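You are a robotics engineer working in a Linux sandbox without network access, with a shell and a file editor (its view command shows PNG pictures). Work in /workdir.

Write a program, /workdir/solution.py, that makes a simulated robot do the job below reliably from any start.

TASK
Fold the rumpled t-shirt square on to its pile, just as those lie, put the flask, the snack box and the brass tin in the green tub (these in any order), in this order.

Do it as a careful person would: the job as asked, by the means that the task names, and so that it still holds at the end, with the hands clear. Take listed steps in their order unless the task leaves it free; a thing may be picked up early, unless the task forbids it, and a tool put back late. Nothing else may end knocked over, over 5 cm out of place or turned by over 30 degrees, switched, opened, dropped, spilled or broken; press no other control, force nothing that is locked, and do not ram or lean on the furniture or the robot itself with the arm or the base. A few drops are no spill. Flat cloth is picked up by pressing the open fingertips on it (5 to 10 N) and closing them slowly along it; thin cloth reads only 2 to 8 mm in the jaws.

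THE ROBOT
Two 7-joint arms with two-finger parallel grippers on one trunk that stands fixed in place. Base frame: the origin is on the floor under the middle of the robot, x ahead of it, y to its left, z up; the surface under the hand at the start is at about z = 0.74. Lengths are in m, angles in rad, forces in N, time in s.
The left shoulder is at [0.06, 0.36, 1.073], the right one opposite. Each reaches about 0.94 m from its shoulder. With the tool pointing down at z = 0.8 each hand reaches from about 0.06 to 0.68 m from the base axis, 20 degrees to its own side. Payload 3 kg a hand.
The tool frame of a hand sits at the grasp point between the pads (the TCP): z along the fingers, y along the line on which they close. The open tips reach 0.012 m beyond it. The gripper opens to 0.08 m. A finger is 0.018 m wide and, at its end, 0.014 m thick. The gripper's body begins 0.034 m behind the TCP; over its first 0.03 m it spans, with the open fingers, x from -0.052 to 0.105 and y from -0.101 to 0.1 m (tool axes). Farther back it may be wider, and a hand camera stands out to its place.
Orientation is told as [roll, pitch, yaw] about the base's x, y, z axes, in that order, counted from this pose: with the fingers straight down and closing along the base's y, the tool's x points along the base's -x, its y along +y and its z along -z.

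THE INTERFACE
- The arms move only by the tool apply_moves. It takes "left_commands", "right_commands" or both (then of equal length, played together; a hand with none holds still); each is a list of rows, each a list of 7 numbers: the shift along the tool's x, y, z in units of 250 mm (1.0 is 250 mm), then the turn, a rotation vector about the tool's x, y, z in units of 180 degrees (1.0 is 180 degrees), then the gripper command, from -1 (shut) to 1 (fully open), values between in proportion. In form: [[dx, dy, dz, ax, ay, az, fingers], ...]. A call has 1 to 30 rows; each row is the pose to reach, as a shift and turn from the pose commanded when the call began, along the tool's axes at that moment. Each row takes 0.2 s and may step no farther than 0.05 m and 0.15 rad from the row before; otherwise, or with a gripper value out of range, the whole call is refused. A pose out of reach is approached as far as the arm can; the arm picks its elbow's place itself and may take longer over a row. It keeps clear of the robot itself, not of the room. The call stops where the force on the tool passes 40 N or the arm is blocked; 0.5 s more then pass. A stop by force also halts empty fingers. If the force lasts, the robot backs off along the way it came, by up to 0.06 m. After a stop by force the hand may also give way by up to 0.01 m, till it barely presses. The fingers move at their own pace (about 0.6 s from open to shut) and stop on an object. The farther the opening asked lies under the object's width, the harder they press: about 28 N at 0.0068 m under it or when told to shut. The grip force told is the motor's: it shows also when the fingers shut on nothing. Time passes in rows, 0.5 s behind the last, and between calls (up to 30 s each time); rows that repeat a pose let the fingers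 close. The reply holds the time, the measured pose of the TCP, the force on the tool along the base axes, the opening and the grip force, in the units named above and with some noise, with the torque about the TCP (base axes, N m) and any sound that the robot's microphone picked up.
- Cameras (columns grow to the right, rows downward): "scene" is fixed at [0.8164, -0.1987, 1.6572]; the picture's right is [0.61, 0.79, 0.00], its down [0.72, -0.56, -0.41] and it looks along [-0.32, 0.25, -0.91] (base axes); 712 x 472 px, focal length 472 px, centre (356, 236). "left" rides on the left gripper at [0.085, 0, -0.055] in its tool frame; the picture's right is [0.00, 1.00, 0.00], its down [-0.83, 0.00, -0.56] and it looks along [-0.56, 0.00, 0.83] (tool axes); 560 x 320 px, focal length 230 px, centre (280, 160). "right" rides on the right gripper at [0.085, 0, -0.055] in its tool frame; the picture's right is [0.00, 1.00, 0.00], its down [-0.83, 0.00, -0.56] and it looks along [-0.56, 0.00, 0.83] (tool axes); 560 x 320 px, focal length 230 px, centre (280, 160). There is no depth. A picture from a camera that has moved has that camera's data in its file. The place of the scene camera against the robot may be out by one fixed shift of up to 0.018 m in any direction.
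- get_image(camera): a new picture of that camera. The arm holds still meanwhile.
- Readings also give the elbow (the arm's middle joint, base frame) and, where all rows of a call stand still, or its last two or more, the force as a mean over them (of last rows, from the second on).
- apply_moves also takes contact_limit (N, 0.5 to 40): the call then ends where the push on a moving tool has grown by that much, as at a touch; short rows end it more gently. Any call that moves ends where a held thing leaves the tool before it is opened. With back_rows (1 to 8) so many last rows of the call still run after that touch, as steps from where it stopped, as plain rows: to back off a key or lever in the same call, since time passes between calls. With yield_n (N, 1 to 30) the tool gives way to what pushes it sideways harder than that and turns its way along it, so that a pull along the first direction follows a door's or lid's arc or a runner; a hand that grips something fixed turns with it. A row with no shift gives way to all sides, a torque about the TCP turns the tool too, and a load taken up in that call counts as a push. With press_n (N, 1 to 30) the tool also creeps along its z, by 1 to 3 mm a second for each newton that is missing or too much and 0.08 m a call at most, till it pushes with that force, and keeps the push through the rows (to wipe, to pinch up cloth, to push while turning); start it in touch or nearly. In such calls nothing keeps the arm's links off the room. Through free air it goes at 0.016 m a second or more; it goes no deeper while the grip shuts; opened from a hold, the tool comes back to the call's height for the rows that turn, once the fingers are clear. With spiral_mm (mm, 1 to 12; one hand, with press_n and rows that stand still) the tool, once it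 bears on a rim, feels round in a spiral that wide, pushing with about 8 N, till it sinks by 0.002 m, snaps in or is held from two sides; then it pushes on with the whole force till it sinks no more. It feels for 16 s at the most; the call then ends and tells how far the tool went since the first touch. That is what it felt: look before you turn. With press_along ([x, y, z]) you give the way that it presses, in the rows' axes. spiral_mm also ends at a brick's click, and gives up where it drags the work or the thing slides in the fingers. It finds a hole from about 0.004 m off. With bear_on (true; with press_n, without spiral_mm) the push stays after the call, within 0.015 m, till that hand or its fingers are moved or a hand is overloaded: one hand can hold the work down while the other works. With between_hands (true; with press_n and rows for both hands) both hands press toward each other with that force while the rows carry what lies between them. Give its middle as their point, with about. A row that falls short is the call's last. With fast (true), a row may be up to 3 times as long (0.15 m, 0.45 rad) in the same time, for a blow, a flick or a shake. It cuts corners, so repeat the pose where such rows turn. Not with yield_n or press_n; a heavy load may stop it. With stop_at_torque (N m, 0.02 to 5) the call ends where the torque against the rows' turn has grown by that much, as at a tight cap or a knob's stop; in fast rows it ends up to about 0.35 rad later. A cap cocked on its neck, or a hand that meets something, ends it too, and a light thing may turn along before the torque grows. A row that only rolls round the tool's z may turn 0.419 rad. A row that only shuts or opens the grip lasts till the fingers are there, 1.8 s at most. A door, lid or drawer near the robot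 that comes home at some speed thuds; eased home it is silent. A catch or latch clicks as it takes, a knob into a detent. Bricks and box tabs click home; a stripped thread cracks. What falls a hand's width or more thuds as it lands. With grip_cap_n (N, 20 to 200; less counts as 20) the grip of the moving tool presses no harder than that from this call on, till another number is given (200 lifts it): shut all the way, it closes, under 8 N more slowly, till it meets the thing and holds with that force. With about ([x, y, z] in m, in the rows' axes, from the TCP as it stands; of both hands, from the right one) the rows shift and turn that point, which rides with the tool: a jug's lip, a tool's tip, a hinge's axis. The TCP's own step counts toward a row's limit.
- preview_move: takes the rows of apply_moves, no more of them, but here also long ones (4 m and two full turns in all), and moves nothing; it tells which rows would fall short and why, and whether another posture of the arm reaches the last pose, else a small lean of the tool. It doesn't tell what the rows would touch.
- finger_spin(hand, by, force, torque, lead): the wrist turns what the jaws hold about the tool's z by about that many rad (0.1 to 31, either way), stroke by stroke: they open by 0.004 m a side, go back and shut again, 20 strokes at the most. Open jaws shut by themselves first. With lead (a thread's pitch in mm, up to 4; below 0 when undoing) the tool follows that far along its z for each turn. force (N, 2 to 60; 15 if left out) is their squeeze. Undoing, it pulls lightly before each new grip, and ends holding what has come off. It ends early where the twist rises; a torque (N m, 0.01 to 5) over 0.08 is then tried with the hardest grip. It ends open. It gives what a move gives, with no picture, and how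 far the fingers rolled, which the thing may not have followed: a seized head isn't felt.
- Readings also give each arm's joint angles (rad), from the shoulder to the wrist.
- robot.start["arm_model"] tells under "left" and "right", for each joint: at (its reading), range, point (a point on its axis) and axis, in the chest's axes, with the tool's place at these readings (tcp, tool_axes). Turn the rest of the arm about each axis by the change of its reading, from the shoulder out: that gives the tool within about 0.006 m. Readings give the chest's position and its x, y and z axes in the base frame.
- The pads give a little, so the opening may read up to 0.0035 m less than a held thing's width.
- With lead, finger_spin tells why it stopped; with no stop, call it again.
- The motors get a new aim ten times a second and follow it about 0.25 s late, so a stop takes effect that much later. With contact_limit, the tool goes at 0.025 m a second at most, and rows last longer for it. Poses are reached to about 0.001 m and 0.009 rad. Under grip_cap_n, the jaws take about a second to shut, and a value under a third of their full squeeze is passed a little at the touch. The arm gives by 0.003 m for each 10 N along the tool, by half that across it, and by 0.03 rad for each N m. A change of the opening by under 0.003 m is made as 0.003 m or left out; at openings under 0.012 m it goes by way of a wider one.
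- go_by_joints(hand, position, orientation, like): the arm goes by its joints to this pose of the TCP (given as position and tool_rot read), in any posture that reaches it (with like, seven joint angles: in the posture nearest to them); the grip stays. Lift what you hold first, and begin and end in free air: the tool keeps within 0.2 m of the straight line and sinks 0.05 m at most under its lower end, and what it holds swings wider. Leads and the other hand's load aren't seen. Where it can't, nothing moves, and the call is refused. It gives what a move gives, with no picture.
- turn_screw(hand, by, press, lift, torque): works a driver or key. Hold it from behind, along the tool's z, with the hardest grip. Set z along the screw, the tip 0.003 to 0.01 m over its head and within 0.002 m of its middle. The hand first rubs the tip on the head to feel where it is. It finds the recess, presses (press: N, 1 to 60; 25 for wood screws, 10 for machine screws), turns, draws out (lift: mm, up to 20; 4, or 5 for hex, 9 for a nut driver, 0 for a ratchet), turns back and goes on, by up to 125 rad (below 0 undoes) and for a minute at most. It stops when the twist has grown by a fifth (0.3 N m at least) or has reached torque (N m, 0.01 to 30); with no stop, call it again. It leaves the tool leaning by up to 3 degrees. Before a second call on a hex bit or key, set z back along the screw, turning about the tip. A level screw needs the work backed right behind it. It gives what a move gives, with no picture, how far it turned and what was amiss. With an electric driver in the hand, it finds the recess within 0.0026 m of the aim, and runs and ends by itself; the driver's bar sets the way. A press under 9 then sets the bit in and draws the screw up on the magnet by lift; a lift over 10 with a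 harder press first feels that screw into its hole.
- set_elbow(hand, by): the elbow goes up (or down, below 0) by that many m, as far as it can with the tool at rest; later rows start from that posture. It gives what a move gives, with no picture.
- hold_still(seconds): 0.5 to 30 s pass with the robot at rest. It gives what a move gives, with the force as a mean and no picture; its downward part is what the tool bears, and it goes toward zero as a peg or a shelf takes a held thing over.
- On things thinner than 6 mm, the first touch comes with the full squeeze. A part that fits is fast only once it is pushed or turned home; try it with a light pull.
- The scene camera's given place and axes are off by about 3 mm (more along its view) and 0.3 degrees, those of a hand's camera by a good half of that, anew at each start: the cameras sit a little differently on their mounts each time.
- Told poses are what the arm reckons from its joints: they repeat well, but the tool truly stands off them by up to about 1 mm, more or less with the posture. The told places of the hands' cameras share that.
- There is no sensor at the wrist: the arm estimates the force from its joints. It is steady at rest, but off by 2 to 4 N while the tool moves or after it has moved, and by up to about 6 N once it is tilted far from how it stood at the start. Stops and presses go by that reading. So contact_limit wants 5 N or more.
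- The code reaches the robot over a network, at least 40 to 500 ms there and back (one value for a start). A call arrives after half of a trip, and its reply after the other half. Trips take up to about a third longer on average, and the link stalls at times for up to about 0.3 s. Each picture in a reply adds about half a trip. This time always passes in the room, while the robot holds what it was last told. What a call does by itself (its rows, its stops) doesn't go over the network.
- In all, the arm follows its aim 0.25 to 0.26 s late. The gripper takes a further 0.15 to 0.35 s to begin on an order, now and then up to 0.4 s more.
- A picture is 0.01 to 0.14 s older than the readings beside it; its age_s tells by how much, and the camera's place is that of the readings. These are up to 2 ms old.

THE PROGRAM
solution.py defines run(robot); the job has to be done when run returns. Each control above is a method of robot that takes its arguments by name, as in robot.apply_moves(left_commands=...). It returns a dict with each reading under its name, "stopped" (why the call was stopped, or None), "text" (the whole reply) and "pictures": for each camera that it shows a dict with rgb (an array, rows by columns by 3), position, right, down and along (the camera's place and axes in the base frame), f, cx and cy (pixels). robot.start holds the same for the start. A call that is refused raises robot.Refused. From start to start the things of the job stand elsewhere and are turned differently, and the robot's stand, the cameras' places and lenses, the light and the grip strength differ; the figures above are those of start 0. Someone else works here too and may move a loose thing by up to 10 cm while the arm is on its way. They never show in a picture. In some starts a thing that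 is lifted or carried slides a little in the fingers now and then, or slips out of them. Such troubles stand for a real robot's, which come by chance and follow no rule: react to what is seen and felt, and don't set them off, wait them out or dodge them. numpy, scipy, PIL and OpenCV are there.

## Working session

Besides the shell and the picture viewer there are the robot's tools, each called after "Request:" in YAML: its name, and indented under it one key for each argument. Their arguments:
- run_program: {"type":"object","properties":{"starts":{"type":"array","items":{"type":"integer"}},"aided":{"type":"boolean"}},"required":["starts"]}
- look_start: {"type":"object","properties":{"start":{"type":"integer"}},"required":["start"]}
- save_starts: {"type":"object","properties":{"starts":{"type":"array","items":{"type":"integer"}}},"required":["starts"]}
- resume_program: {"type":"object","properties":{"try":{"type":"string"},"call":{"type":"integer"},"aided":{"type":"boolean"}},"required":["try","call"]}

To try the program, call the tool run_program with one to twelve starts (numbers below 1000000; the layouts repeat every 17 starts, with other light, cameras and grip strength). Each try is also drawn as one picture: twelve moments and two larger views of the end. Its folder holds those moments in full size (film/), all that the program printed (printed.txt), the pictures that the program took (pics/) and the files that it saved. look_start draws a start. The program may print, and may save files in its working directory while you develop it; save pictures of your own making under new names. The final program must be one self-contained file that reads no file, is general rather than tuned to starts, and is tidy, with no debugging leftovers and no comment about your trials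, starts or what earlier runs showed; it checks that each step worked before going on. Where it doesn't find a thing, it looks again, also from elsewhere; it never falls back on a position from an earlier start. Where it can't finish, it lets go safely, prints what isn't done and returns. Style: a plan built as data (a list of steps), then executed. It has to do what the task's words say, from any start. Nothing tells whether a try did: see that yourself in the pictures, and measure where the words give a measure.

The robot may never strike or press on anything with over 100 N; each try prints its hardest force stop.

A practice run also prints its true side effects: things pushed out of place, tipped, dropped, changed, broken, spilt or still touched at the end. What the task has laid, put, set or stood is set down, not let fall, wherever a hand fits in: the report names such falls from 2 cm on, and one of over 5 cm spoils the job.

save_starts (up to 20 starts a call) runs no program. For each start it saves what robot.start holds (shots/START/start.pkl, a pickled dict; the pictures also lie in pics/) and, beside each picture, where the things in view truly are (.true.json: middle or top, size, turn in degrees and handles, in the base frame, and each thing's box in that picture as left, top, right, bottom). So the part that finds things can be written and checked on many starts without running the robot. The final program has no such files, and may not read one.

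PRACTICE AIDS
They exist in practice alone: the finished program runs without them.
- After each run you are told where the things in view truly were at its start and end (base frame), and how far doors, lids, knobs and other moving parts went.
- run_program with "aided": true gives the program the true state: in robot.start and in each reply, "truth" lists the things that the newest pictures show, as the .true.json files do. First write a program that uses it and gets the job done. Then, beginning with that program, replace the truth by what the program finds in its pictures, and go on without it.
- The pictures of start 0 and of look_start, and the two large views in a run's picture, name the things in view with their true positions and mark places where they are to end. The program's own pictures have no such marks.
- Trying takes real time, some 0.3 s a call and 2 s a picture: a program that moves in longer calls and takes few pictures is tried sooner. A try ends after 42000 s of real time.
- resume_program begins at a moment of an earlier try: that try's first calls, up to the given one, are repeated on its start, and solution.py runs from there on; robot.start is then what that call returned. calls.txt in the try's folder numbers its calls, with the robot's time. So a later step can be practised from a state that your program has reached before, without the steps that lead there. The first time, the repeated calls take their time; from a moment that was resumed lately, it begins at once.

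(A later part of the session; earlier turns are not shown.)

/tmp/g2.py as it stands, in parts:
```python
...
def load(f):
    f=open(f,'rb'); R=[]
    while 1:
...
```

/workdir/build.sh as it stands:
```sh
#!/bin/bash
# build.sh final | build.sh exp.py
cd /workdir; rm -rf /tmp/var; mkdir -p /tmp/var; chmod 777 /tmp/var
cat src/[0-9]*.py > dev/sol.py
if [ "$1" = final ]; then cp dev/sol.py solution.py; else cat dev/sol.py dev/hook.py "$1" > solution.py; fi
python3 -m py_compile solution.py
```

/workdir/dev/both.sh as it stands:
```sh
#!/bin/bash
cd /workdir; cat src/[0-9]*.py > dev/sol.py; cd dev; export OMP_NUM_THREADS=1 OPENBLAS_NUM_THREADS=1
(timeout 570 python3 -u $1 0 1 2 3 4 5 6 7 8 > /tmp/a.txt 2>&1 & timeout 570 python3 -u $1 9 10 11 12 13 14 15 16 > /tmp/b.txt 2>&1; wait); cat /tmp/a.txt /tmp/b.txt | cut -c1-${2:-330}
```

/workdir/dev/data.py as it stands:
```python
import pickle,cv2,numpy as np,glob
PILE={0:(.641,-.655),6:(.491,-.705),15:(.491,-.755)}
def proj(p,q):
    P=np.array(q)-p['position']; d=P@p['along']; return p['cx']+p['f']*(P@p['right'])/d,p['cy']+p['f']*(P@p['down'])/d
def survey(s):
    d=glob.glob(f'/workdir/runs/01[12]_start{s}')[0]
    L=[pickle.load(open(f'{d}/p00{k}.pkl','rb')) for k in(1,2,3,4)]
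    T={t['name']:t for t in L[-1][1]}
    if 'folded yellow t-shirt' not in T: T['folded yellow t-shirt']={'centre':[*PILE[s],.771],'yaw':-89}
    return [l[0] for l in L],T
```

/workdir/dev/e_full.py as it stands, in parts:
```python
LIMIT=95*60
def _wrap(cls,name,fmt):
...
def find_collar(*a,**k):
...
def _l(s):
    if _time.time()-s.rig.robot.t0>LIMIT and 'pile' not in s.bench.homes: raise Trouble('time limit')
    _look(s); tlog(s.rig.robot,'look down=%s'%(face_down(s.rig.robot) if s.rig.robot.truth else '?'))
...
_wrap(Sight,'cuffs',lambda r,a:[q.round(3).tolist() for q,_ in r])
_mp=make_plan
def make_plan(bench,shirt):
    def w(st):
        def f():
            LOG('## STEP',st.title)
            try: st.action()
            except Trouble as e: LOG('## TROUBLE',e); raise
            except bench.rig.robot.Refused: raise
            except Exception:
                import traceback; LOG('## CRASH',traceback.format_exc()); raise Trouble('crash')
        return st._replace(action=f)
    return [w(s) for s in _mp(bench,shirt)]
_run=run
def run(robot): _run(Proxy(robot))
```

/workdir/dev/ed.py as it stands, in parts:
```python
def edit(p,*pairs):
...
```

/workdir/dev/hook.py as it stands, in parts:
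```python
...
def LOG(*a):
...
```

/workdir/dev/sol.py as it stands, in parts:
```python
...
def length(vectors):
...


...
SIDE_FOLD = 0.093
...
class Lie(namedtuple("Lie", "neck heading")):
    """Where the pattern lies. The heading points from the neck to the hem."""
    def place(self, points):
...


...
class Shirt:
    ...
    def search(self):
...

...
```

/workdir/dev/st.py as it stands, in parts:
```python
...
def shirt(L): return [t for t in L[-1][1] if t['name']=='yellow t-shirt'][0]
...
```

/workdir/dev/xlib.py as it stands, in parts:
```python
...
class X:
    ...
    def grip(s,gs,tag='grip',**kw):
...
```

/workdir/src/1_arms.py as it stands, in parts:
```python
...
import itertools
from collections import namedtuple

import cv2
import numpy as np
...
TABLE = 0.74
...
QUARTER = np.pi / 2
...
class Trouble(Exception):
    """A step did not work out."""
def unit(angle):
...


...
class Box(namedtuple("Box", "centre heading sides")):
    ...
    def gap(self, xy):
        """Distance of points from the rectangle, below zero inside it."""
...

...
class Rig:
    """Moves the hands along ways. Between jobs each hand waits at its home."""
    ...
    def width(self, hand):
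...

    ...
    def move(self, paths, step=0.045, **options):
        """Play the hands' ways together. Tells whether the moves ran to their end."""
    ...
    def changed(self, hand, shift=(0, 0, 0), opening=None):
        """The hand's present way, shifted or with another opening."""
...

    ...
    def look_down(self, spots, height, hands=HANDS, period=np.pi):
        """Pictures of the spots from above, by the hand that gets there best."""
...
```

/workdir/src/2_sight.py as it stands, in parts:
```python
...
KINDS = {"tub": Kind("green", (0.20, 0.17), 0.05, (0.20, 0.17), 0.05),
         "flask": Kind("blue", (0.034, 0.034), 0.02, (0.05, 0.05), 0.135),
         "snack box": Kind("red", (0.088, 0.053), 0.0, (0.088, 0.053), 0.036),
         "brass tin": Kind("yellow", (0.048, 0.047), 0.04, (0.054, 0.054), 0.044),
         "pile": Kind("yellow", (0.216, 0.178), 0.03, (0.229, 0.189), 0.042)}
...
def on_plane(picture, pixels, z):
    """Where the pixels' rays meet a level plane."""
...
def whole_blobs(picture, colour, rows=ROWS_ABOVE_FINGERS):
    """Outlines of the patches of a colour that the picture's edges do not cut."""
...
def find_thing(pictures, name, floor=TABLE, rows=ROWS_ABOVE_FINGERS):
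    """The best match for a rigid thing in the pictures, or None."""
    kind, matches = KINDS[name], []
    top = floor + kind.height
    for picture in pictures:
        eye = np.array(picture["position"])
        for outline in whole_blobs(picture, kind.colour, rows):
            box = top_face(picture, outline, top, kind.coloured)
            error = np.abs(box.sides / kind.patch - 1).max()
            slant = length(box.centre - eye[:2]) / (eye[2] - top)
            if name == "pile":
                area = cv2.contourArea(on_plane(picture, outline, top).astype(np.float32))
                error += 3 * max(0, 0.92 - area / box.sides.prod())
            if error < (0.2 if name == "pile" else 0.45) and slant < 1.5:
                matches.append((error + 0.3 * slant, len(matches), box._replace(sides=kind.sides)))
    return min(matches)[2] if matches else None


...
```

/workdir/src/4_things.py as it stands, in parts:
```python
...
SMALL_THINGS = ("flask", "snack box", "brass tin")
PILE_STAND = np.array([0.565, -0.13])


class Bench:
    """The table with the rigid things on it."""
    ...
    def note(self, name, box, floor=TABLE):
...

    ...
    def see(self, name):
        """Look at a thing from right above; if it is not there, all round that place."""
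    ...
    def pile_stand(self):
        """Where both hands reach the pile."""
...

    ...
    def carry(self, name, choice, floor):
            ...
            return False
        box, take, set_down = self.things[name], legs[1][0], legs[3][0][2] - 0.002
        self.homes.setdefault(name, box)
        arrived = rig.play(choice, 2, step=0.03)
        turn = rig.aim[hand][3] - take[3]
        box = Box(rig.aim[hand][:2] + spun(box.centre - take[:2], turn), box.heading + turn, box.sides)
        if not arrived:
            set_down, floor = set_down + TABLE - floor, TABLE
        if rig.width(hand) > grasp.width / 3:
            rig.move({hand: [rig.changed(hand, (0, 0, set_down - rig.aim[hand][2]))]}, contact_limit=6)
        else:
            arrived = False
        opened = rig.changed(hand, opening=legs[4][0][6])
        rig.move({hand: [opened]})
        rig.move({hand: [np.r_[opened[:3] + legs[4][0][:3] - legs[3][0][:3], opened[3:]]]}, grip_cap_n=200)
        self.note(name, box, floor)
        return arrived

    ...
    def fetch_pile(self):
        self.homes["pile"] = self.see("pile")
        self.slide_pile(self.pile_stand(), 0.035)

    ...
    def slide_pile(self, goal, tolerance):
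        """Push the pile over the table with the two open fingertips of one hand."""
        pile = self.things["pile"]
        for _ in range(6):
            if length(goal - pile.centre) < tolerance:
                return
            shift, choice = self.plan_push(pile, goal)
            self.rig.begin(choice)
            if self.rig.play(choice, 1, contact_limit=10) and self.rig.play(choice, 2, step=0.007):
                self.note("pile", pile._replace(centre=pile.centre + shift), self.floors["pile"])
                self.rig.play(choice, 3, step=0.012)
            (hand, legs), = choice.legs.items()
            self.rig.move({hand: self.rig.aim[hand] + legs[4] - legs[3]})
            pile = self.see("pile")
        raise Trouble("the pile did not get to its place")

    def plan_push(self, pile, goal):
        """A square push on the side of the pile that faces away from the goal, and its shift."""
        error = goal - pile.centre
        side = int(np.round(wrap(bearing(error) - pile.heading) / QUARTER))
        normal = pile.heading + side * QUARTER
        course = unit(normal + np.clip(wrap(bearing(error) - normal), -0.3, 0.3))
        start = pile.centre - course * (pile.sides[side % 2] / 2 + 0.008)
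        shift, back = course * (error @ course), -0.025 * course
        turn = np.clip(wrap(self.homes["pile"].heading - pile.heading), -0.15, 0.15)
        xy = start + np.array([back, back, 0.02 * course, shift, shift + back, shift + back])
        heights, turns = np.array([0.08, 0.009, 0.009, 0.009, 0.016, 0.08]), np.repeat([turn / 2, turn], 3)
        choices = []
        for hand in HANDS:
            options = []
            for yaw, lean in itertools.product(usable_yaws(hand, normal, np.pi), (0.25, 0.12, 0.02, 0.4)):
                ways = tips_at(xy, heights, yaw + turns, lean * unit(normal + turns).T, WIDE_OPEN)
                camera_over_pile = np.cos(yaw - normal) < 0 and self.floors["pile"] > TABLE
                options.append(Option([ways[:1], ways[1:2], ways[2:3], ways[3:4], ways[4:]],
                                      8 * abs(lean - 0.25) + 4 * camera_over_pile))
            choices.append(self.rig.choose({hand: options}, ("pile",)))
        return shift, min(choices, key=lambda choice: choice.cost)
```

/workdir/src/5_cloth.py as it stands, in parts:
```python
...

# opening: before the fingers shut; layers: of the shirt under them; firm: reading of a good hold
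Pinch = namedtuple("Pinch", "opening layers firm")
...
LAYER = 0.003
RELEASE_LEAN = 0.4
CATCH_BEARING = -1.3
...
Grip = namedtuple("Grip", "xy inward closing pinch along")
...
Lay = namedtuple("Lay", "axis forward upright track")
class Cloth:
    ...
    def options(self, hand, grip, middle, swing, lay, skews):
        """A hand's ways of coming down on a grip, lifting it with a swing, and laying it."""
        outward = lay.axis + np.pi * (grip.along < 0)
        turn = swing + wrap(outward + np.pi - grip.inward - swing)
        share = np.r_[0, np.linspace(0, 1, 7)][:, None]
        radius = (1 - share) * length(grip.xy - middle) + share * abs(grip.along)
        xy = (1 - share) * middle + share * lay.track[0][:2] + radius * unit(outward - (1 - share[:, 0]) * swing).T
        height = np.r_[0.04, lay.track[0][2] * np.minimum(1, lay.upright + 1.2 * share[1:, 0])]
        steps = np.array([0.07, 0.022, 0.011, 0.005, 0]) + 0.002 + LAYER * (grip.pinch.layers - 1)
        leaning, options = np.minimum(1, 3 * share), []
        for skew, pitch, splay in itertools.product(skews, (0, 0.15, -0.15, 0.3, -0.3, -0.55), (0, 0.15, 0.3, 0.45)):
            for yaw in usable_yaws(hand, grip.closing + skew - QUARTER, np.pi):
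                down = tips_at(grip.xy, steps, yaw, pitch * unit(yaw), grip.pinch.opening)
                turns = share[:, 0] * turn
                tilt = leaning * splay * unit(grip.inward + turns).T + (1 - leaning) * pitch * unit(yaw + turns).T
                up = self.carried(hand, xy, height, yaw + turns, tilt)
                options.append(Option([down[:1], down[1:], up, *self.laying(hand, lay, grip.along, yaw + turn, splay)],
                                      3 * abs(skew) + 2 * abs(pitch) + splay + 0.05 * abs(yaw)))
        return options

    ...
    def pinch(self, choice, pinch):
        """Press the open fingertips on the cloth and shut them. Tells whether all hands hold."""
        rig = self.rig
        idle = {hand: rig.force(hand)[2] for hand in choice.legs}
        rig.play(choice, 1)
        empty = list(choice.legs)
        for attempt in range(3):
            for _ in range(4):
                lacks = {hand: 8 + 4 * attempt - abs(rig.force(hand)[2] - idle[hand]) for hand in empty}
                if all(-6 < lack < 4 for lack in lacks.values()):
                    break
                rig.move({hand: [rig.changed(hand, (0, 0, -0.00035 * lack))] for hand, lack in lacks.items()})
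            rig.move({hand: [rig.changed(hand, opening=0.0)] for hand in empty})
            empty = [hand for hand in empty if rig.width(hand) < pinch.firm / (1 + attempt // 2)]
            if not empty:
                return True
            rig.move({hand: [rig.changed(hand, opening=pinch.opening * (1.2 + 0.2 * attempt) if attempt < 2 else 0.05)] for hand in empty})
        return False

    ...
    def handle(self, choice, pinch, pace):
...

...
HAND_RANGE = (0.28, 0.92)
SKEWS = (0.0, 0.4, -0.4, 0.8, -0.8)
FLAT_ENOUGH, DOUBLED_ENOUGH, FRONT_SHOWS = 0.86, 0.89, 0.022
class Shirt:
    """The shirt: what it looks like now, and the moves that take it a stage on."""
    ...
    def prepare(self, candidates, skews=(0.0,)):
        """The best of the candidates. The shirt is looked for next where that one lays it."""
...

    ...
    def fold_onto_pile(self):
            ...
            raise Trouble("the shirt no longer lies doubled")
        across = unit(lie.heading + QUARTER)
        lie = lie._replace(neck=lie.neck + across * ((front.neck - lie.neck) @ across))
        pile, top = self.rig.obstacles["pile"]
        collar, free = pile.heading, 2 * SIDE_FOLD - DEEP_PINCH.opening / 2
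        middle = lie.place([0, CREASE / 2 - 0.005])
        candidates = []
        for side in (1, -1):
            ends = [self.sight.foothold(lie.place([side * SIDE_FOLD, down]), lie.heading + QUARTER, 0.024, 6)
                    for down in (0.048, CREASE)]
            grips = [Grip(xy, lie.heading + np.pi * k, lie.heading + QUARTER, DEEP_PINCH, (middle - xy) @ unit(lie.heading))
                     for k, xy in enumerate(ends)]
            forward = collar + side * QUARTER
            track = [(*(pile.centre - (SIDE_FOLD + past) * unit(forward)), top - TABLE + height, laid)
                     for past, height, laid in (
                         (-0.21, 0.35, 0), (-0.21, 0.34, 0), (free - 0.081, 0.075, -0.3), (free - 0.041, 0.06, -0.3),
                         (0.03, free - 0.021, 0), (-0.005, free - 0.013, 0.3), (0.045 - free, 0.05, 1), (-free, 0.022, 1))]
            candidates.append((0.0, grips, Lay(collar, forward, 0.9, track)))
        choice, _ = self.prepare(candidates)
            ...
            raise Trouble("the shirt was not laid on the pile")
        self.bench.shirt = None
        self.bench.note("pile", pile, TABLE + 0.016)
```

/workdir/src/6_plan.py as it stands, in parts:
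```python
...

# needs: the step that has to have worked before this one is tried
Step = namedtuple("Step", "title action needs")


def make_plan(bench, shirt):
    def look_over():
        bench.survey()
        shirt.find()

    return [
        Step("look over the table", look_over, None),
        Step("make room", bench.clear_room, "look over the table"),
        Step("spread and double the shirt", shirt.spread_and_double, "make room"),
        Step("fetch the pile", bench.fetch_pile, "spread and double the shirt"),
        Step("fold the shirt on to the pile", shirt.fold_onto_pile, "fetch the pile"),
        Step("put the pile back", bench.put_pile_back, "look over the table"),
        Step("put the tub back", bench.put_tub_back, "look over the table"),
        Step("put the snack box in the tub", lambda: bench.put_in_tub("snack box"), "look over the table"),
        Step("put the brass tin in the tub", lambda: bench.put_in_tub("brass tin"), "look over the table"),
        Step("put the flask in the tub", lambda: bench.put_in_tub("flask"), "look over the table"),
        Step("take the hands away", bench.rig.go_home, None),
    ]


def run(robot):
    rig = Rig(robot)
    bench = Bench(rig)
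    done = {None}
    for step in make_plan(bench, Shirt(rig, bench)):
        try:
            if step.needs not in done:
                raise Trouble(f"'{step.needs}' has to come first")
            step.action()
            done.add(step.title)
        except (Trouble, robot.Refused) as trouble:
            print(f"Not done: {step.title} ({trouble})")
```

```bash
cd /workdir; python3 - <<'E'
import pickle,re,glob
for f in sorted(glob.glob('runs/0[12]*_start*/log.txt')):
    L=open(f).read().split('\n'); d=f[:-7]
    for i,l in enumerate(L):
        if 'left the tool' in l and 'carry' in l:
            ps=[re.search(r'PIC (p\d+)',x)[1] for x in L[i:] if re.search(r'PIC (p\d+)',x)][:2]
            try:
                T=pickle.load(open(d+ps[-1]+'.pkl','rb'))[1]
                print(d[5:],l[:75].split('|')[1],[(t['name'][:5],t['centre'],t['tilt']) for t in T if t['name'] in('flask','snack box','brass tin','green tub') and (t['tilt'] or 1) and length(t) ] if 0 else [(t['name'][:5],t['centre'],t['tilt']) for t in T if t['name'] in('flask','snack box','brass tin','green tub')])
            except Exception as e: print(d,e)
E
sed -n '/^42 t=78.5/,+22p' runs/017_start3/log.txt | cut -c1-160
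```

```text
013_start3/ l 0.410 0.381 0.873 F-2 -1 -0.1 w39.2 !!  [('flask', [0.404, 0.343, 0.807], 0), ('snack', [0.401, 0.111, 0.758], 0), ('brass', [0.749, -0.051, 0.762], 0), ('green', [0.557, 0.04, 0.765], 0)]
013_start5/ l 0.315 -0.005 0.847 F2 -1 1.3 w0.0 !! [('flask', [0.722, 0.429, 0.807], 0), ('snack', [0.494, 0.257, 0.788], 12), ('brass', [0.308, -0.026, 0.762], 0), ('green', [0.476, 0.234, 0.787], 12)]
013_start5/ l 0.315 -0.007 0.867 F2 0 0.0 w0.0 !!  [('flask', [0.722, 0.429, 0.807], 0), ('snack', [0.494, 0.257, 0.788], 12), ('brass', [0.312, -0.013, 0.762], 0), ('green', [0.476, 0.234, 0.787], 12)]
015_start56/ r 0.305 0.227 0.933 F-0 -0 0.2 w38.8 g0 !! [ [('flask', [0.307, 0.226, 0.807], 0), ('snack', [0.679, 0.3, 0.758], 0), ('brass', [0.779, 0.383, 0.762], 0), ('green', [0.487, 0.232, 0.765], 0)]
015_start56/ l 0.678 0.311 0.834 F-1 0 -0.6 w38.1 g0 !! [ [('flask', [0.805, -0.495, 0.807], 0), ('snack', [0.68, 0.297, 0.758], 0), ('brass', [0.779, 0.383, 0.762], 0), ('green', [0.487, 0.232, 0.765], 0)]
017_start0/ r 0.511 -0.717 0.833 F0 -1 -0.1 w33.0 g0 !!  [('flask', [0.827, -0.37, 0.807], 0), ('snack', [0.523, -0.676, 0.758], 0), ('brass', [0.657, 0.203, 0.762], 0), ('green', [0.685, 0.001, 0.765], 0)]
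017_start3/ r 0.381 -0.448 0.907 F0 1 -1.2 w30.7 g0 !! [' [('flask', [0.382, -0.393, 0.807], 0), ('snack', [0.401, 0.111, 0.758], 0), ('brass', [0.749, -0.051, 0.762], 0), ('green', [0.557, 0.04, 0.765], 0)]
017_start3/ r 0.434 -0.842 0.877 F-2 1 2.8 w37.0 g37 ! [('flask', [0.419, -0.865, 0.807], 0), ('snack', [0.813, -0.497, 0.763], 0), ('brass', [0.361, 0.005, 0.764], 4), ('green', [0.847, -0.52, 0.765], 0)]
017_start5/ l 0.429 0.036 0.841 F1 -1 -0.7 w49.1 g0 !! [ [('flask', [0.75, -0.681, 0.807], 0), ('snack', [0.416, 0.013, 0.758], 0), ('brass', [0.733, -0.047, 0.762], 0), ('green', [0.487, 0.232, 0.765], 0)]
017_start5/ r 0.762 -0.638 0.884 F1 -1 0.4 w36.3 g44 ! [('flask', [0.752, -0.671, 0.807], 0), ('snack', [0.759, -0.414, 0.763], 0), ('brass', [0.826, -0.484, 0.767], 0), ('green', [0.793, -0.439, 0.765], 0)]
017_start7/ r 0.468 -0.092 0.868 F1 0 0.6 w0.0 g30 !! [ [('flask', [0.723, -0.695, 0.807], 0), ('snack', [0.398, -0.995, 0.758], 0), ('brass', [0.648, -0.85, 0.762], 0), ('green', [0.518, -0.118, 0.765], 0)]
020_start122/ r 0.372 -0.843 0.873 F1 1 -0.4 w39.6 g25 ! [('flask', [0.361, -0.884, 0.807], 0), ('snack', [0.58, 0.073, 0.763], 0), ('brass', [0.516, 0.006, 0.767], 0), ('green', [0.56, 0.04, 0.765], 0)]
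020_start128/ r 0.328 -0.652 0.834 F-1 -0 -0.1 w0.0 g16 !! [('flask', [0.746, -0.695, 0.807], 0), ('snack', [0.332, -0.616, 0.758], 0), ('brass', [0.644, -0.095, 0.762], 0), ('green', [0.416, 0.075, 0.765], 0)]
42 t=78.5/138 carry<bring 30 |r 0.381 -0.448 0.907 F0 1 -1.2 w30.7 g0 !! ['stopped in row 7 (right hand): the held thing left the tool; the commanded pose is no
43 t=81.7/143 carry<bring 2 |r 0.381 -0.449 0.846 F-1 1 -1.2 w0.0 g29
44 t=83.2/146 carry<bring 1 |r 0.381 -0.449 0.846 F-1 0 0.1 w64.0 g0
45 t=84.6/149 carry<bring 3 |r 0.411 -0.448 0.964 F-1 1 -1.6 w64.0 g0
  choice 0.0 {'right': [0.0, -0.43, -0.0]}
46 t=86.5/152 go_home<begin 5 |r 0.500 -0.340 1.030 F1 0 -2.3 w64.0 g0
47 t=87.5/154 take_posture<enter 1 |r 0.500 -0.340 1.030 F1 0 -1.9 w64.0 g0
48 t=89.2/157 enter<begin 5 |r 0.435 -0.448 1.070 F-1 1 -1.7 w79.9 g0
49 PIC p013 right look_down<see<g
  choice 0.0 {'right': [0.0, -0.43, -0.0]}
50 t=91.4/161 go_home<begin 5 |r 0.500 -0.339 1.030 F1 0 -1.3 w79.9 g0
51 t=92.5/162 take_posture<enter 1 |r 0.500 -0.339 1.030 F1 0 -0.9 w79.9 g0
52 t=94.2/165 enter<begin 5 |r 0.438 -0.394 1.070 F-0 2 -1.6 w79.9 g0
53 PIC p014 right look_down<see<g
  # see ('flask', [0.384, -0.393], np.float64(0.79))
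  choice 1.5 {'right': [0.0, -0.25, -0.0]}
54 t=97.4/172 go_home<begin 5 |r 0.499 -0.340 1.030 F0 0 -0.2 w79.9 g0
55 t=98.3/173 take_posture<enter 1 |r 0.499 -0.340 1.030 F0 1 -0.3 w79.9 g0
56 t=99.8/176 enter<begin 4 |r 0.414 -0.393 0.966 F-0 1 -1.4 w79.9 g0
57 PIC p015 right aim_again<carry<bring
58 t=101.1/180 aim_again<carry 1 |r 0.414 -0.393 0.966 F-0 1 -1.4 w79.9 g0
59 t=106.7/189 carry<bring 3 |r 0.383 -0.394 0.848 F0 2 -1.3 w79.9 g0
60 t=108.5/195 carry<bring 1 |r 0.383 -0.394 0.848 F0 2 -1.4 w48.5 g37
```

```bash
cd /workdir; python3 - <<'E'
import sys; sys.path.insert(0,'dev')
from ed import edit
edit('src/5_cloth.py',
(("# opening: before the fingers shut;","RELEASE_LEAN"),"""# opening: before the fingers shut; height: of the pressed cloth; firm: reading of a good hold
Pinch = namedtuple("Pinch", "opening height firm")
FLAT_PINCH = Pinch(0.03, 0.002, 0.0021)
CORNER_PINCH = Pinch(0.03, 0.0032, 0.0021)
DEEP_PINCH = Pinch(0.056, 0.005, 0.0049)
PILE_PINCH = Pinch(0.056, 0.054, 0.0021)
"""),
)
E
sed -n 1,20p src/5_cloth.py; cat dev/ed.py
```

```text
# ---------------------------------------------------------------------------------------------
# Handling the cloth: pinch it, let it hang, and draw it down on to the table or the pile.
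# ---------------------------------------------------------------------------------------------

# opening: before the fingers shut; height: of the pressed cloth; firm: reading of a good hold
Pinch = namedtuple("Pinch", "opening height firm")
FLAT_PINCH = Pinch(0.03, 0.002, 0.0021)
CORNER_PINCH = Pinch(0.03, 0.0032, 0.0021)
DEEP_PINCH = Pinch(0.056, 0.005, 0.0049)
PILE_PINCH = Pinch(0.056, 0.054, 0.0021)
RELEASE_LEAN = 0.4
CATCH_BEARING = -1.3

# inward: the direction on the table that is to point at the other hand once the cloth hangs
# along: the hand's place then, from the middle of the line that the cloth hangs from
Grip = namedtuple("Grip", "xy inward closing pinch along")
# axis: of that line; forward: the way the hands go last; upright: share of the lift that is
# straight up; track: rows of x, y, height and how far the cloth's top has lain down (-1 to 1)
def edit(p,*pairs):
    p='/workdir/src/'+p if '/' not in p else p
    s=open(p).read()
    for a,b in pairs:
        if isinstance(a,tuple):
            i=s.index(a[0]); j=s.index(a[1],i) if a[1] else len(s); s=s[:i]+b+s[j:]
        else:
            assert a in s,a; s=s.replace(a,b)
    open(p,'w').write(s)
```

```bash
cd /workdir; python3 - <<'E'
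import sys; sys.path.insert(0,'dev')
from ed import edit
edit('5_cloth.py',
("np.r_[0.04, lay.track[0][2]","np.r_[grip.pinch.height + 0.037, lay.track[0][2]"),
("+ 0.002 + LAYER * (grip.pinch.layers - 1)","+ grip.pinch.height"),
("""        for attempt in range(3):
            for _ in range(4):""","""        for attempt in range(3):
            if attempt:
                rig.move({hand: [rig.changed(hand, opening=pinch.opening + 0.008 * attempt)] for hand in empty})
            for _ in range(4):"""),
("""            rig.move({hand: [rig.changed(hand, opening=pinch.opening * (1.2 + 0.2 * attempt) if attempt < 2 else 0.05)] for hand in empty})
""",""),
("lie.place([side * SIDE_FOLD, down])","lie.place([side * (SIDE_FOLD - FOLD_ROLL), down])"),
("SKEWS = (","FOLD_ROLL = 0.012\nFOLDED_TOP = TABLE + 0.06\nSKEWS = ("),
("""        self.bench.shirt = None
        self.bench.note("pile", pile, TABLE + 0.016)
""","""        self.bench.shirt = None
        self.bench.note("pile", pile, FOLDED_TOP - KINDS["pile"].height)

    def check_fold(self):
        \"\"\"The shirt has to keep within the pile's outline and show its collar in the middle.\"\"\"
        pile = self.bench.things["pile"]
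        picture, = self.rig.look_down([pile.centre], 0.42, period=QUARTER)
        outlines = [on_plane(picture, outline, FOLDED_TOP) for outline in whole_blobs(picture, "yellow")]
        outline = max(outlines, key=len, default=np.zeros((1, 2)))
        if pile.gap(outline).max() > 0.02 or np.ptp(outline, axis=0).min() < SIDE_FOLD:
            raise Trouble("the shirt sticks out over the pile")
        lie = Lie(pile.centre + 0.1 * unit(pile.heading), pile.heading + np.pi)
        contrast, neck = find_collar(picture, lie, FOLDED_TOP)
        if contrast < FRONT_SHOWS or abs((neck - lie.neck) @ unit(pile.heading + QUARTER)) > 0.024:
            raise Trouble("the collar does not show in the middle")

    def take_off_pile(self):
        \"\"\"Draw whatever cloth lies on the fetched pile off to the left, to begin anew.\"\"\"
        if "pile" not in self.bench.homes:
            return
        pile = self.bench.things["pile"]
        self.bench.note("pile", pile)
        x = max(0.46, self.bench.low[0] + 0.12)
        lay = Lay(QUARTER, np.pi, 0.9, [(x + 0.08, 0.17, 0.42, 0), (x + 0.08, 0.17, 0.25, 0), (x, 0.17, 0.03, 1)])
        choice, _ = self.prepare([(0.0, [Grip(pile.centre, QUARTER, QUARTER, PILE_PINCH, -0.001)], lay)], SKEWS)
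        if choice:
            self.cloth.handle(choice, PILE_PINCH, 0.04)
"""))
edit('2_sight.py',
("""            if name == "pile":
                area""","""            bare_pile = name == "pile" and floor == TABLE
            if bare_pile:
                area"""),
("""(0.2 if name == "pile" else 0.45)""","(0.2 if bare_pile else 0.45)"))
edit('4_things.py',
("""        shift, back = course * (error @ course), -0.025 * course""","""        shift, back = course * min(error @ course, LONGEST_PUSH), -0.025 * course"""),
("PILE_STAND = np.array([0.565, -0.13])","PILE_STAND = np.array([0.565, -0.13])\nLONGEST_PUSH = 0.33"),
("""        for _ in range(6):
            if length(goal - pile.centre) < tolerance:""","""        for _ in range(8):
            if length(goal - pile.centre) < tolerance:"""),
("""        self.homes["pile"] = self.see("pile")
""","""        self.homes.setdefault("pile", self.see("pile"))
"""),
("""        if rig.width(hand) > grasp.width / 3:
            rig.move""","""        if rig.width(hand) > grasp.width - min(0.007, grasp.width * 0.7):
            rig.move"""),
)
edit('6_plan.py',(("# needs: the step",None),'''# needs: the step that has to have worked before this one is tried
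# remedy: what is done after a failure, before the step is tried anew
Step = namedtuple("Step", "title actions needs remedy", defaults=("look over the table", ()))
ROUNDS = 3


def make_plan(bench, shirt):
    return [
        Step("look over the table", [bench.survey, shirt.find], needs=None),
        Step("make room", [bench.clear_room]),
        Step("fold the shirt on to the pile",
             [shirt.spread_and_double, bench.fetch_pile, shirt.fold_onto_pile, shirt.check_fold],
             needs="make room", remedy=[shirt.take_off_pile, bench.put_pile_back]),
        Step("put the pile back", [bench.put_pile_back]),
        Step("put the tub back", [bench.put_tub_back]),
        Step("put the snack box in the tub", [partial(bench.put_in_tub, "snack box")]),
        Step("put the brass tin in the tub", [partial(bench.put_in_tub, "brass tin")]),
        Step("put the flask in the tub", [partial(bench.put_in_tub, "flask")]),
        Step("take the hands away", [bench.rig.go_home], needs=None),
    ]


def carry_out(step, failures):
    """Do a step, after its remedy anew if it fails. Tells what went wrong in the end, or None."""
    trouble = None
    for _ in range(ROUNDS if step.remedy else 1):
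        try:
            for action in [*step.remedy, *step.actions] if trouble else step.actions:
                action()
            return None
        except failures as failure:
            trouble = failure
    return trouble


def run(robot):
    rig = Rig(robot)
    bench = Bench(rig)
    done = {None}
    for step in make_plan(bench, Shirt(rig, bench)):
        if step.needs in done:
            trouble = carry_out(step, (Trouble, robot.Refused))
        else:
            trouble = f"'{step.needs}' has to come first"
        if trouble:
            print(f"Not done: {step.title} ({trouble})")
        else:
            done.add(step.title)
'''))
edit('1_arms.py',("from collections import namedtuple\n","from collections import namedtuple\nfrom functools import partial\n"))
edit('dev/e_full.py',(("_mp=make_plan","_run=run"),'''_mp=make_plan
def make_plan(bench,shirt):
    def w(action):
        name=getattr(action,'__name__',None) or action.args[0]
        def f():
            LOG('## STEP',name)
            if name=='take_off_pile' and _time.time()-bench.rig.robot.t0>LIMIT-45*60: LOG('## no time for retry'); raise Trouble('time limit')
            try: action()
            except Trouble as e: LOG('## TROUBLE',e); raise
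            except bench.rig.robot.Refused: raise
            except Exception:
                import traceback; LOG('## CRASH',traceback.format_exc()); raise Trouble('crash')
            finally:
                if name in('check_fold','put_pile_back'): LOG('## T',bench.rig.robot.truth.get('yellow t-shirt'),bench.things.get('pile'))
        return f
    return [s._replace(actions=[w(a) for a in s.actions],remedy=[w(a) for a in s.remedy]) for s in _mp(bench,shirt)]
'''),("LIMIT=95*60","LIMIT=140*60"),("and 'pile' not in s.bench.homes:","and s.bench.things['pile'].centre[1]<-.3:"))
E
./build.sh dev/e_full.py; cat dev/k_all.py; grep -n "def \|^class" dev/kin.py
```

```text
from kin import *
import kin,io,contextlib
for n in map(int,sys.argv[1:]):
    r=Kin(n); t=time.time(); rig=Rig(r); bench=Bench(rig); sh=Shirt(rig,bench); o=io.StringIO()
    with contextlib.redirect_stdout(o):
      try:
        bench.survey(); sh.find(); bench.clear_room(); o.truncate(0); o.seek(0); near=bench.low[0]; t0=r.t
        sh.look(); sh.hang_and_spread(); e=max(.41,near+.045)-.02
        def see(c): r.cloth=c; bench.shirt=Box(np.vstack(c).mean(0),0,(.4,.4)); sh.look()
        see([np.array([[e,.22],[e+.28,.1],[e+.17,-.1],[e+.22,-.22],[e,-.24]])]); print(sh.spread_by_hem(np.array([[e,.22],[e+.28,.1]])))
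        see([np.array([[e,.14],[e+.32,.14],[e+.32,-.17],[e,-.17]])]); print(sh.spread_by_hem(np.array([[e+.32,.14],[e+.32,-.17]])))
        H=[[HALF_WIDTH, LENGTH], [-HALF_WIDTH, LENGTH]]
        for neck,h in(([e+.41,-.02],np.pi),([max(.76,near+.42)-.39,-.02],0)):
            see(flat(neck,h)); L=sh.sight.fit(FLAT)[0]; print('| flip',sh.spread_by_hem(L.place(H),True)); see(flat(neck,h)); print(sh.double(L))
        bench.shirt=Box(np.array([.58,.12]),0,(.5,.22)); r.cloth=[]; bench.fetch_pile(); p=bench.things['pile']
        for sg in(1,-1):
            bench.note('pile',p); see(doubled([max(.56,near+.2),PILE_STAND[1]+.25-sg*CREASE/2],sg*QUARTER)); print('|')
            try: sh.fold_onto_pile()
            except Trouble as e: print('TROUBLE')
        r.cloth=[]; bench.shirt=None; bench.note('pile',p,TABLE+.001); bench.put_pile_back()
      except Trouble as e: print('TROUBLE',e)
    print(n,'near %.2f'%near,' '.join(o.getvalue().replace('spread_by_','').replace('fold_onto_','').replace('True','').replace('hang_and_spread','hang').replace('slide_pile','P').split()),'t=%.0f cpu %.0f'%(r.t-t0,time.time()-t))
8:class Kin:
10:    def __init__(s,n):
19:    def reply(s):
24:    def apply_moves(s,**kw):
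47:    def go_by_joints(s,hand,position,orientation,like):
49:    def get_image(s,camera):
52:        def poly(xy,z,col,z2=None):
64:def flat(neck,h): return [Lie(np.array(neck),h).place(SHAPE)]
65:def doubled(neck,h): L=Lie(np.array(neck),h); return [L.place(np.minimum(SHAPE,[9,CREASE])),L.place(DOUBLED)]
69:def b(self,c):
74:def explain(rig,c):
89:def pl(s,*a):
95:def hh(s,c,*a):
```

```bash
cd /workdir; python3 - <<'E'
import sys; sys.path.insert(0,'dev')
from ed import edit
edit('4_things.py',("""        if rig.width(hand) > grasp.width - min(0.007, grasp.width * 0.7):
            rig.move""","""        if rig.width(hand) > grasp.width / 3:
            rig.move"""))
edit('5_cloth.py',("""        if "pile" not in self.bench.homes:
            return
        pile = self.bench.things["pile"]
""","""        pile = self.bench.things["pile"]
        if length(pile.centre - self.bench.pile_stand()) > 0.1:
            return
"""))
edit('dev/k_all.py',("        r.cloth=[]; bench.shirt=None;","        print('| off'); sh.take_off_pile()\n        r.cloth=[]; bench.shirt=None;"))
E
sed -n 24,110p dev/kin.py
```

```text
    def apply_moves(s,**kw):
        for k in HANDS:
            rows=kw.get(k+'_commands')
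            if not rows: continue
            p0,R0=s.pose[k]; assert len(rows)<=30
            for r in np.array(rows):
                p=p0+R0@r[:3]*.25; R=R0@Rotation.from_rotvec(r[3:6]*np.pi).as_matrix(); pp,PR=s.pose[k]
                assert length(p-pp)<=.05 and Rotation.from_matrix(PR.T@R).magnitude()<=.15,(length(p-pp),Rotation.from_matrix(PR.T@R).magnitude())
                s.pose[k]=(p,R); q,miss=s.arms[k].follow(s.q[k][None],way_of(p,R,np.zeros(7))[None],3); s.q[k]=q[0]
                if miss[0]>.004: print('  MISS',k,p.round(3),miss.round(3))
                w=(r[6]+1)*.04; h=s.held[k]
                if h in s.th:
                    a=wrap(bearing(R[:2,1])-bearing(PR[:2,1])); b=s.th[h]; s.th[h]=Box(p[:2]+spun(b.centre-pp[:2],a),b.heading+a,b.sides)
                if w<.001 and not h:
                    s.held[k]='cloth'; s.w[k]=.003
                    for n in SMALL_THINGS+('tub',):
                        if (abs(s.th[n].gap(p[:2]))<.012 if n=='tub' else length(s.th[n].centre-p[:2])<.012): s.held[k]=n; s.w[k]=GRASPS[n].width; break
                elif w>.001:
                    s.w[k]=w; s.held[k]=None
                    if h=='cloth' and 'cloth' not in s.held.values() and s.script: s.cloth=s.script.pop(0)
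                b=s.th['pile']
                if w>.07 and p[2]<.775 and b.gap(p[:2])<.012 and b.gap(p[:2])<b.gap(pp[:2]): s.th['pile']=b._replace(centre=b.centre+p[:2]-pp[:2])
        s.t+=.5+.2*len(kw.get('left_commands') or kw.get('right_commands')); return s.reply()
    def go_by_joints(s,hand,position,orientation,like):
        s.q[hand]=np.array(like); s.pose[hand]=(np.array(position),Rotation.from_euler('xyz',orientation).as_matrix()@FINGERS_DOWN); s.t+=5; return s.reply()
    def get_image(s,camera):
        p,R=s.pose[camera]; pic=dict(position=p+R@CAMERA_ON_TOOL,right=R@[0,1,0],down=R@[-.8285,0,-.56],along=R@[-.56,0,.8285],f=230,cx=280,cy=160)
        im=np.full((320,560,3),(120,110,100),np.uint8)
        def poly(xy,z,col,z2=None):
            P=np.stack(in_picture(pic,xy,z),1)
            if z2: P=cv2.convexHull(np.vstack([P,np.stack(in_picture(pic,xy,z2),1)]).astype(np.float32))[:,0]
            if np.abs(P).max()<5000: cv2.fillPoly(im,[np.int32(P*16)],col,shift=4)
        v,u=np.indices((320,560)); xy=on_plane(pic,np.c_[u.ravel(),v.ravel()],TABLE); im[((xy>s.low)&(xy<s.high)).all(1).reshape(320,560)]=(80,110,135)
        for c in s.cloth:
            if len(c)>2: poly(c,TABLE+.003,(190,140,20))
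        for n in('pile','tub')+SMALL_THINGS[::-1]:
            K=KINDS[n]; b=s.th[n]; xy=b.rim() if n not in('flask','brass tin') else b.centre+unit(np.arange(16)*np.pi/8).T*K.patch[0]/2
            poly(xy,TABLE+K.height,RGB[n],TABLE+K.height-K.coloured)
        pic['rgb']=im; return {'pictures':{camera:pic}}
SHAPE=both_halves([[0,0],[.048,-.01],[.13,.028],[.25,.085],[.197,.175],[.157,.16],[.156,.41]])
def flat(neck,h): return [Lie(np.array(neck),h).place(SHAPE)]
def doubled(neck,h): L=Lie(np.array(neck),h); return [L.place(np.minimum(SHAPE,[9,CREASE])),L.place(DOUBLED)]
sol.hanging_sleeve=lambda p,top: (top-[.03*np.sin(top[0]*999),-.03,.44],0)
sol.find_collar=lambda p,lie,z,search=0:(.04+.001*np.cos(lie.heading+np.pi),lie.neck)
_b=Rig.enter
def b(self,c):
    import inspect; n=[f.function for f in inspect.stack()[1:7] if f.function not in('begin','lift','handle','hh','spread_by')]
    if n[0]!='look_down' or c.cost>3: print('   ',n[0],'%.1f'%c.cost,{h[0]:l[1][-1][:6].round(2).tolist() for h,l in c.legs.items()} if VERB and n[0]!='look_down' else '')
    _b(self,c)
Rig.enter=b; VERB=False
def explain(rig,c):
    paths={}
    for h,l in c.legs.items():
        w=np.vstack(l); paths[h]=np.concatenate([rig.raised(h,w[0])[::-1],w,rig.raised(h,w[-1])])
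    d=subdivided(paths,.06,.3); tr={}; print('  cost %.1f'%c.cost)
    for h in HANDS:
        arm=rig.arms[h]
        if h not in d: tr[h]=arm.balls(arm.posture(rig.waiting(h,c.postures[h])[None],0))[0]; continue
        q=c.postures[h][None]; rows=[]; T=[]
        for k,w in enumerate(d[h]):
            cost,t=arm.rehearse(q,w[None,None],list(rig.obstacles.values()),rig.wall); q0=q; q,m=arm.follow(q,w[None]); T.append(t[0,0]); rows.append((cost[0],k,w,q[0],m[0],np.abs(q-q0).max()))
        tr[h]=np.array(T); c0,k,w,q,m,j=max(rows,key=lambda r:r[0]); mg=np.minimum(q-arm.low,arm.high-q)
        print('   ',h,'%.1f at %d/%d'%(c0,k,len(rows)),w[:6].round(2),'miss %.0f margin j%d %.2f elbow %.2f jump %.2f'%(m*1000,mg.argmin()+1,mg.min(),q[3],j),'pinch',c.legs[h][1][-1][:6].round(2))
    g=length(tr['left'][:,:,None]-tr['right'][:,None])-BALL_RADII-BALL_RADII[:,None]; print('    gap %.3f'%g.min(),np.unravel_index(g.argmin(),g.shape))
_pl=Cloth.plan
def pl(s,*a):
    c=_pl(s,*a)
    if VERB and c.cost>VERB: explain(s.rig,c)
    return c
Cloth.plan=pl
_h=Cloth.handle
def hh(s,c,*a):
    print('[%s]'%','.join('%.2f/%.2f'%tuple(c.legs[h][3][-1][:2]) for h in HANDS))
    return _h(s,c,*a)
Cloth.handle=hh
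```

```bash
cd /workdir; sed -i "s/for h in HANDS))$/for h in c.legs))/" dev/kin.py; sed -i "s/^                    s.held\[k\]='cloth'; s.w\[k\]=.003/                    s.held[k]='cloth'; s.w[k]=.006/" dev/kin.py; dev/both.sh k_all.py 600
```

```text
0 near 0.45 hang 1.5 catch 4.2 [0.49/0.11,0.49/-0.15] hem 4.7 [0.49/0.13,0.49/-0.17] hem 1.6 [0.86/0.13,0.86/-0.17] hem 0.3 | flip [0.72/0.21,0.43/0.21] double 1.2 | flip False [0.43/0.21,0.71/0.20] double 6.3 P 3.3 P 0.0 | [0.46/-0.06,0.62/-0.06] pile 4.4 | TROUBLE | off [0.57/0.17] take_off_pile 0.1 P 4.0 P 0.2 t=567 cpu 37
1 near 0.40 hang 0.5 catch 3.3 [0.44/0.11,0.44/-0.16] hem 4.7 [0.44/0.13,0.44/-0.17] hem 2.2 [0.81/0.13,0.81/-0.17] hem 0.2 | flip [0.74/0.21,0.44/0.21] double 1.5 [0.44/0.13,0.44/-0.17] hem 2.7 | flip [0.40/0.21,0.68/0.20] double 1.4 P 0.0 P 0.0 | [0.47/-0.06,0.62/-0.06] pile 3.8 | TROUBLE | off [0.51/0.17] take_off_pile 0.0 P 4.0 P 0.9 t=610 cpu 30
2 near 0.24 hang 3.3 catch 3.0 [0.41/0.12,0.41/-0.15] hem 5.0 [0.41/0.13,0.41/-0.17] hem 0.6 [0.79/0.13,0.79/-0.17] hem 0.2 | flip [0.71/0.21,0.41/0.21] double 1.0 [0.41/0.13,0.41/-0.17] hem 0.8 | flip [0.39/0.21,0.67/0.20] double 1.3 P 0.0 P 0.0 | [0.39/-0.06,0.55/-0.06] pile 3.5 | TROUBLE | off [0.46/0.17] take_off_pile 0.0 P 1.5 P 1.8 t=609 cpu 31
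3 near 0.30 hang 1.0 catch 3.1 [0.41/0.12,0.41/-0.15] hem 5.0 [0.41/0.13,0.41/-0.17] hem 0.6 [0.79/0.13,0.79/-0.17] hem 0.2 | flip [0.71/0.21,0.41/0.21] double 1.0 [0.41/0.13,0.41/-0.17] hem 0.8 | flip [0.41/0.21,0.70/0.20] double 3.1 P 0.0 P 0.0 | [0.44/-0.06,0.60/-0.06] pile 3.7 | TROUBLE | off [0.46/0.17] take_off_pile 0.0 P 4.0 P 1.8 t=585 cpu 31
4 near 0.45 hang 0.9 catch 4.5 [0.49/0.11,0.49/-0.15] hem 4.3 [0.49/0.13,0.49/-0.17] hem 1.6 [0.86/0.13,0.86/-0.17] hem 0.2 | flip False | flip False [0.42/0.21,0.71/0.20] double 4.8 P 0.0 P 0.0 | [0.47/-0.05,0.62/-0.06] pile 3.8 | TROUBLE | off [0.56/0.17] take_off_pile 0.2 P 4.0 P 1.4 t=529 cpu 59
5 near 0.24 hang 2.3 catch 3.0 [0.41/0.12,0.41/-0.15] hem 3.2 [0.41/0.13,0.41/-0.17] hem 0.6 [0.79/0.13,0.79/-0.17] hem 0.2 | flip [0.71/0.21,0.41/0.21] double 1.0 [0.41/0.13,0.41/-0.17] hem 0.7 | flip [0.39/0.21,0.67/0.20] double 1.3 P 0.0 P 0.0 | [0.39/-0.06,0.55/-0.06] pile 3.5 | TROUBLE | off [0.46/0.17] take_off_pile 0.0 P 1.4 P 1.8 t=602 cpu 30
6 near 0.25 hang 2.2 catch 3.1 [0.41/0.11,0.41/-0.15] hem 3.5 [0.41/0.13,0.41/-0.17] hem 0.7 [0.79/0.13,0.79/-0.17] hem 0.2 | flip [0.71/0.21,0.41/0.21] double 1.0 [0.41/0.13,0.41/-0.17] hem 0.7 | flip [0.39/0.21,0.67/0.20] double 1.2 P 0.0 P 0.0 | [0.39/-0.06,0.54/-0.06] pile 3.8 | TROUBLE | off [0.46/0.17] take_off_pile 0.0 P 1.4 P 1.8 t=589 cpu 30
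7 near 0.20 hang 3.4 catch 3.3 [0.79/0.11,0.79/-0.15] hem 0.2 [0.79/0.13,0.79/-0.17] hem 0.2 [0.79/0.13,0.79/-0.17] hem 0.2 | flip [0.71/0.21,0.41/0.21] double 1.0 | flip False [0.39/0.21,0.67/0.20] double 1.3 P 0.0 P 0.0 | [0.34/-0.06,0.49/-0.06] pile 2.5 | TROUBLE | off [0.46/0.17] take_off_pile 0.0 P 0.2 P 1.8 t=562 cpu 32
8 near 0.20 hang 4.4 catch 2.9 [0.79/0.12,0.79/-0.15] hem 0.2 [0.79/0.13,0.79/-0.17] hem 0.2 [0.79/0.13,0.79/-0.17] hem 0.2 | flip [0.71/0.21,0.41/0.21] double 1.0 | flip False [0.39/0.21,0.67/0.20] double 1.4 P 0.0 P 0.0 | [0.34/-0.06,0.49/-0.06] pile 2.4 | TROUBLE | off [0.46/0.17] take_off_pile 0.0 P 0.2 P 1.8 t=569 cpu 33
9 near 0.24 hang 1.5 catch 3.0 [0.41/0.12,0.41/-0.15] hem 5.0 [0.41/0.13,0.41/-0.17] hem 0.6 [0.79/0.13,0.79/-0.17] hem 0.2 | flip [0.71/0.21,0.41/0.21] double 1.0 [0.41/0.13,0.41/-0.17] hem 0.8 | flip [0.39/0.21,0.67/0.20] double 1.4 P 0.0 P 0.0 | [0.39/-0.06,0.55/-0.06] pile 3.5 | TROUBLE | off [0.46/0.17] take_off_pile 0.0 P 1.5 P 1.8 t=598 cpu 32
10 near 0.30 hang 1.2 catch 3.1 [0.41/0.11,0.41/-0.15] hem 3.5 [0.41/0.13,0.41/-0.17] hem 0.7 [0.79/0.13,0.79/-0.17] hem 0.2 | flip [0.71/0.21,0.41/0.21] double 1.0 [0.41/0.13,0.41/-0.17] hem 0.7 | flip [0.39/0.21,0.67/0.20] double 1.2 P 0.0 P 0.0 | [0.44/-0.06,0.59/-0.06] pile 5.1 | TROUBLE | off [0.46/0.17] take_off_pile 0.0 P 4.0 P 1.2 t=591 cpu 30
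11 near 0.35 hang 1.1 catch 3.0 [0.41/0.11,0.41/-0.15] hem 3.5 [0.41/0.13,0.41/-0.17] hem 0.7 [0.79/0.13,0.79/-0.17] hem 0.2 | flip [0.71/0.21,0.41/0.21] double 1.0 [0.41/0.13,0.41/-0.17] hem 0.7 | flip [0.39/0.21,0.67/0.20] double 1.2 P 0.0 P 0.0 | [0.47/-0.06,0.62/-0.06] pile 5.7 | TROUBLE | off [0.47/0.17] take_off_pile 0.0 P 4.0 P 1.1 t=598 cpu 29
12 near 0.25 hang 2.3 catch 3.0 [0.41/0.11,0.41/-0.15] hem 3.5 [0.41/0.13,0.41/-0.17] hem 0.8 [0.79/0.13,0.79/-0.17] hem 0.2 | flip [0.71/0.21,0.41/0.21] double 1.0 [0.41/0.13,0.41/-0.17] hem 0.7 | flip [0.39/0.21,0.67/0.20] double 1.2 P 0.0 P 0.0 | [0.39/-0.06,0.54/-0.06] pile 3.8 | TROUBLE | off [0.46/0.17] take_off_pile 0.0 P 1.4 P 1.8 t=596 cpu 30
13 near 0.24 hang 1.5 catch 3.1 [0.41/0.12,0.41/-0.15] hem 5.0 [0.41/0.13,0.41/-0.17] hem 0.6 [0.79/0.13,0.79/-0.17] hem 0.2 | flip [0.74/0.21,0.44/0.21] double 1.2 [0.41/0.13,0.41/-0.17] hem 0.8 | flip [0.39/0.21,0.67/0.20] double 1.4 P 0.0 P 0.0 | [0.39/-0.06,0.54/-0.06] pile 3.5 | TROUBLE | off [0.46/0.17] take_off_pile 0.0 P 1.4 P 1.8 t=602 cpu 32
14 near 0.30 hang 2.3 catch 3.0 MISS left [0.404 0.034 1.106] [0.013] [0.41/0.12,0.41/-0.15] hem 5.0 [0.41/0.13,0.41/-0.17] hem 0.6 [0.79/0.13,0.79/-0.17] hem 0.2 | flip [0.68/0.21,0.38/0.21] double 1.1 [0.41/0.13,0.41/-0.17] hem 0.7 | flip [0.39/0.21,0.67/0.20] double 1.4 P 0.0 P 0.0 | [0.44/-0.06,0.60/-0.06] pile 3.7 | TROUBLE | off [0.46/0.17] take_off_pile 0.0 P 4.0 P 1.8 t=582 cpu 30
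15 near 0.25 hang 2.1 catch 3.0 [0.41/0.11,0.41/-0.15] hem 3.5 [0.41/0.13,0.41/-0.17] hem 0.6 [0.79/0.13,0.79/-0.17] hem 0.2 | flip [0.71/0.21,0.41/0.21] double 1.0 [0.41/0.13,0.41/-0.17] hem 0.8 | flip [0.39/0.21,0.67/0.20] double 1.3 P 0.0 P 0.0 | [0.39/-0.06,0.54/-0.06] pile 3.8 | TROUBLE | off [0.46/0.17] take_off_pile 0.0 P 1.4 P 1.8 t=597 cpu 32
16 near 0.35 hang 1.2 catch 3.0 [0.41/0.11,0.41/-0.15] hem 3.5 [0.41/0.12,0.41/-0.16] hem 0.7 [0.79/0.13,0.79/-0.17] hem 0.2 | flip [0.71/0.21,0.41/0.21] double 1.0 [0.41/0.13,0.41/-0.17] hem 0.8 | flip [0.39/0.21,0.67/0.20] double 1.3 P 0.0 P 0.0 | [0.47/-0.06,0.62/-0.06] pile 3.5 | TROUBLE | off [0.47/0.17] take_off_pile 0.0 P 4.0 P 1.8 t=565 cpu 30
```

```bash
cd /workdir; ./build.sh dev/e_full.py
```

```text
(no output)
```

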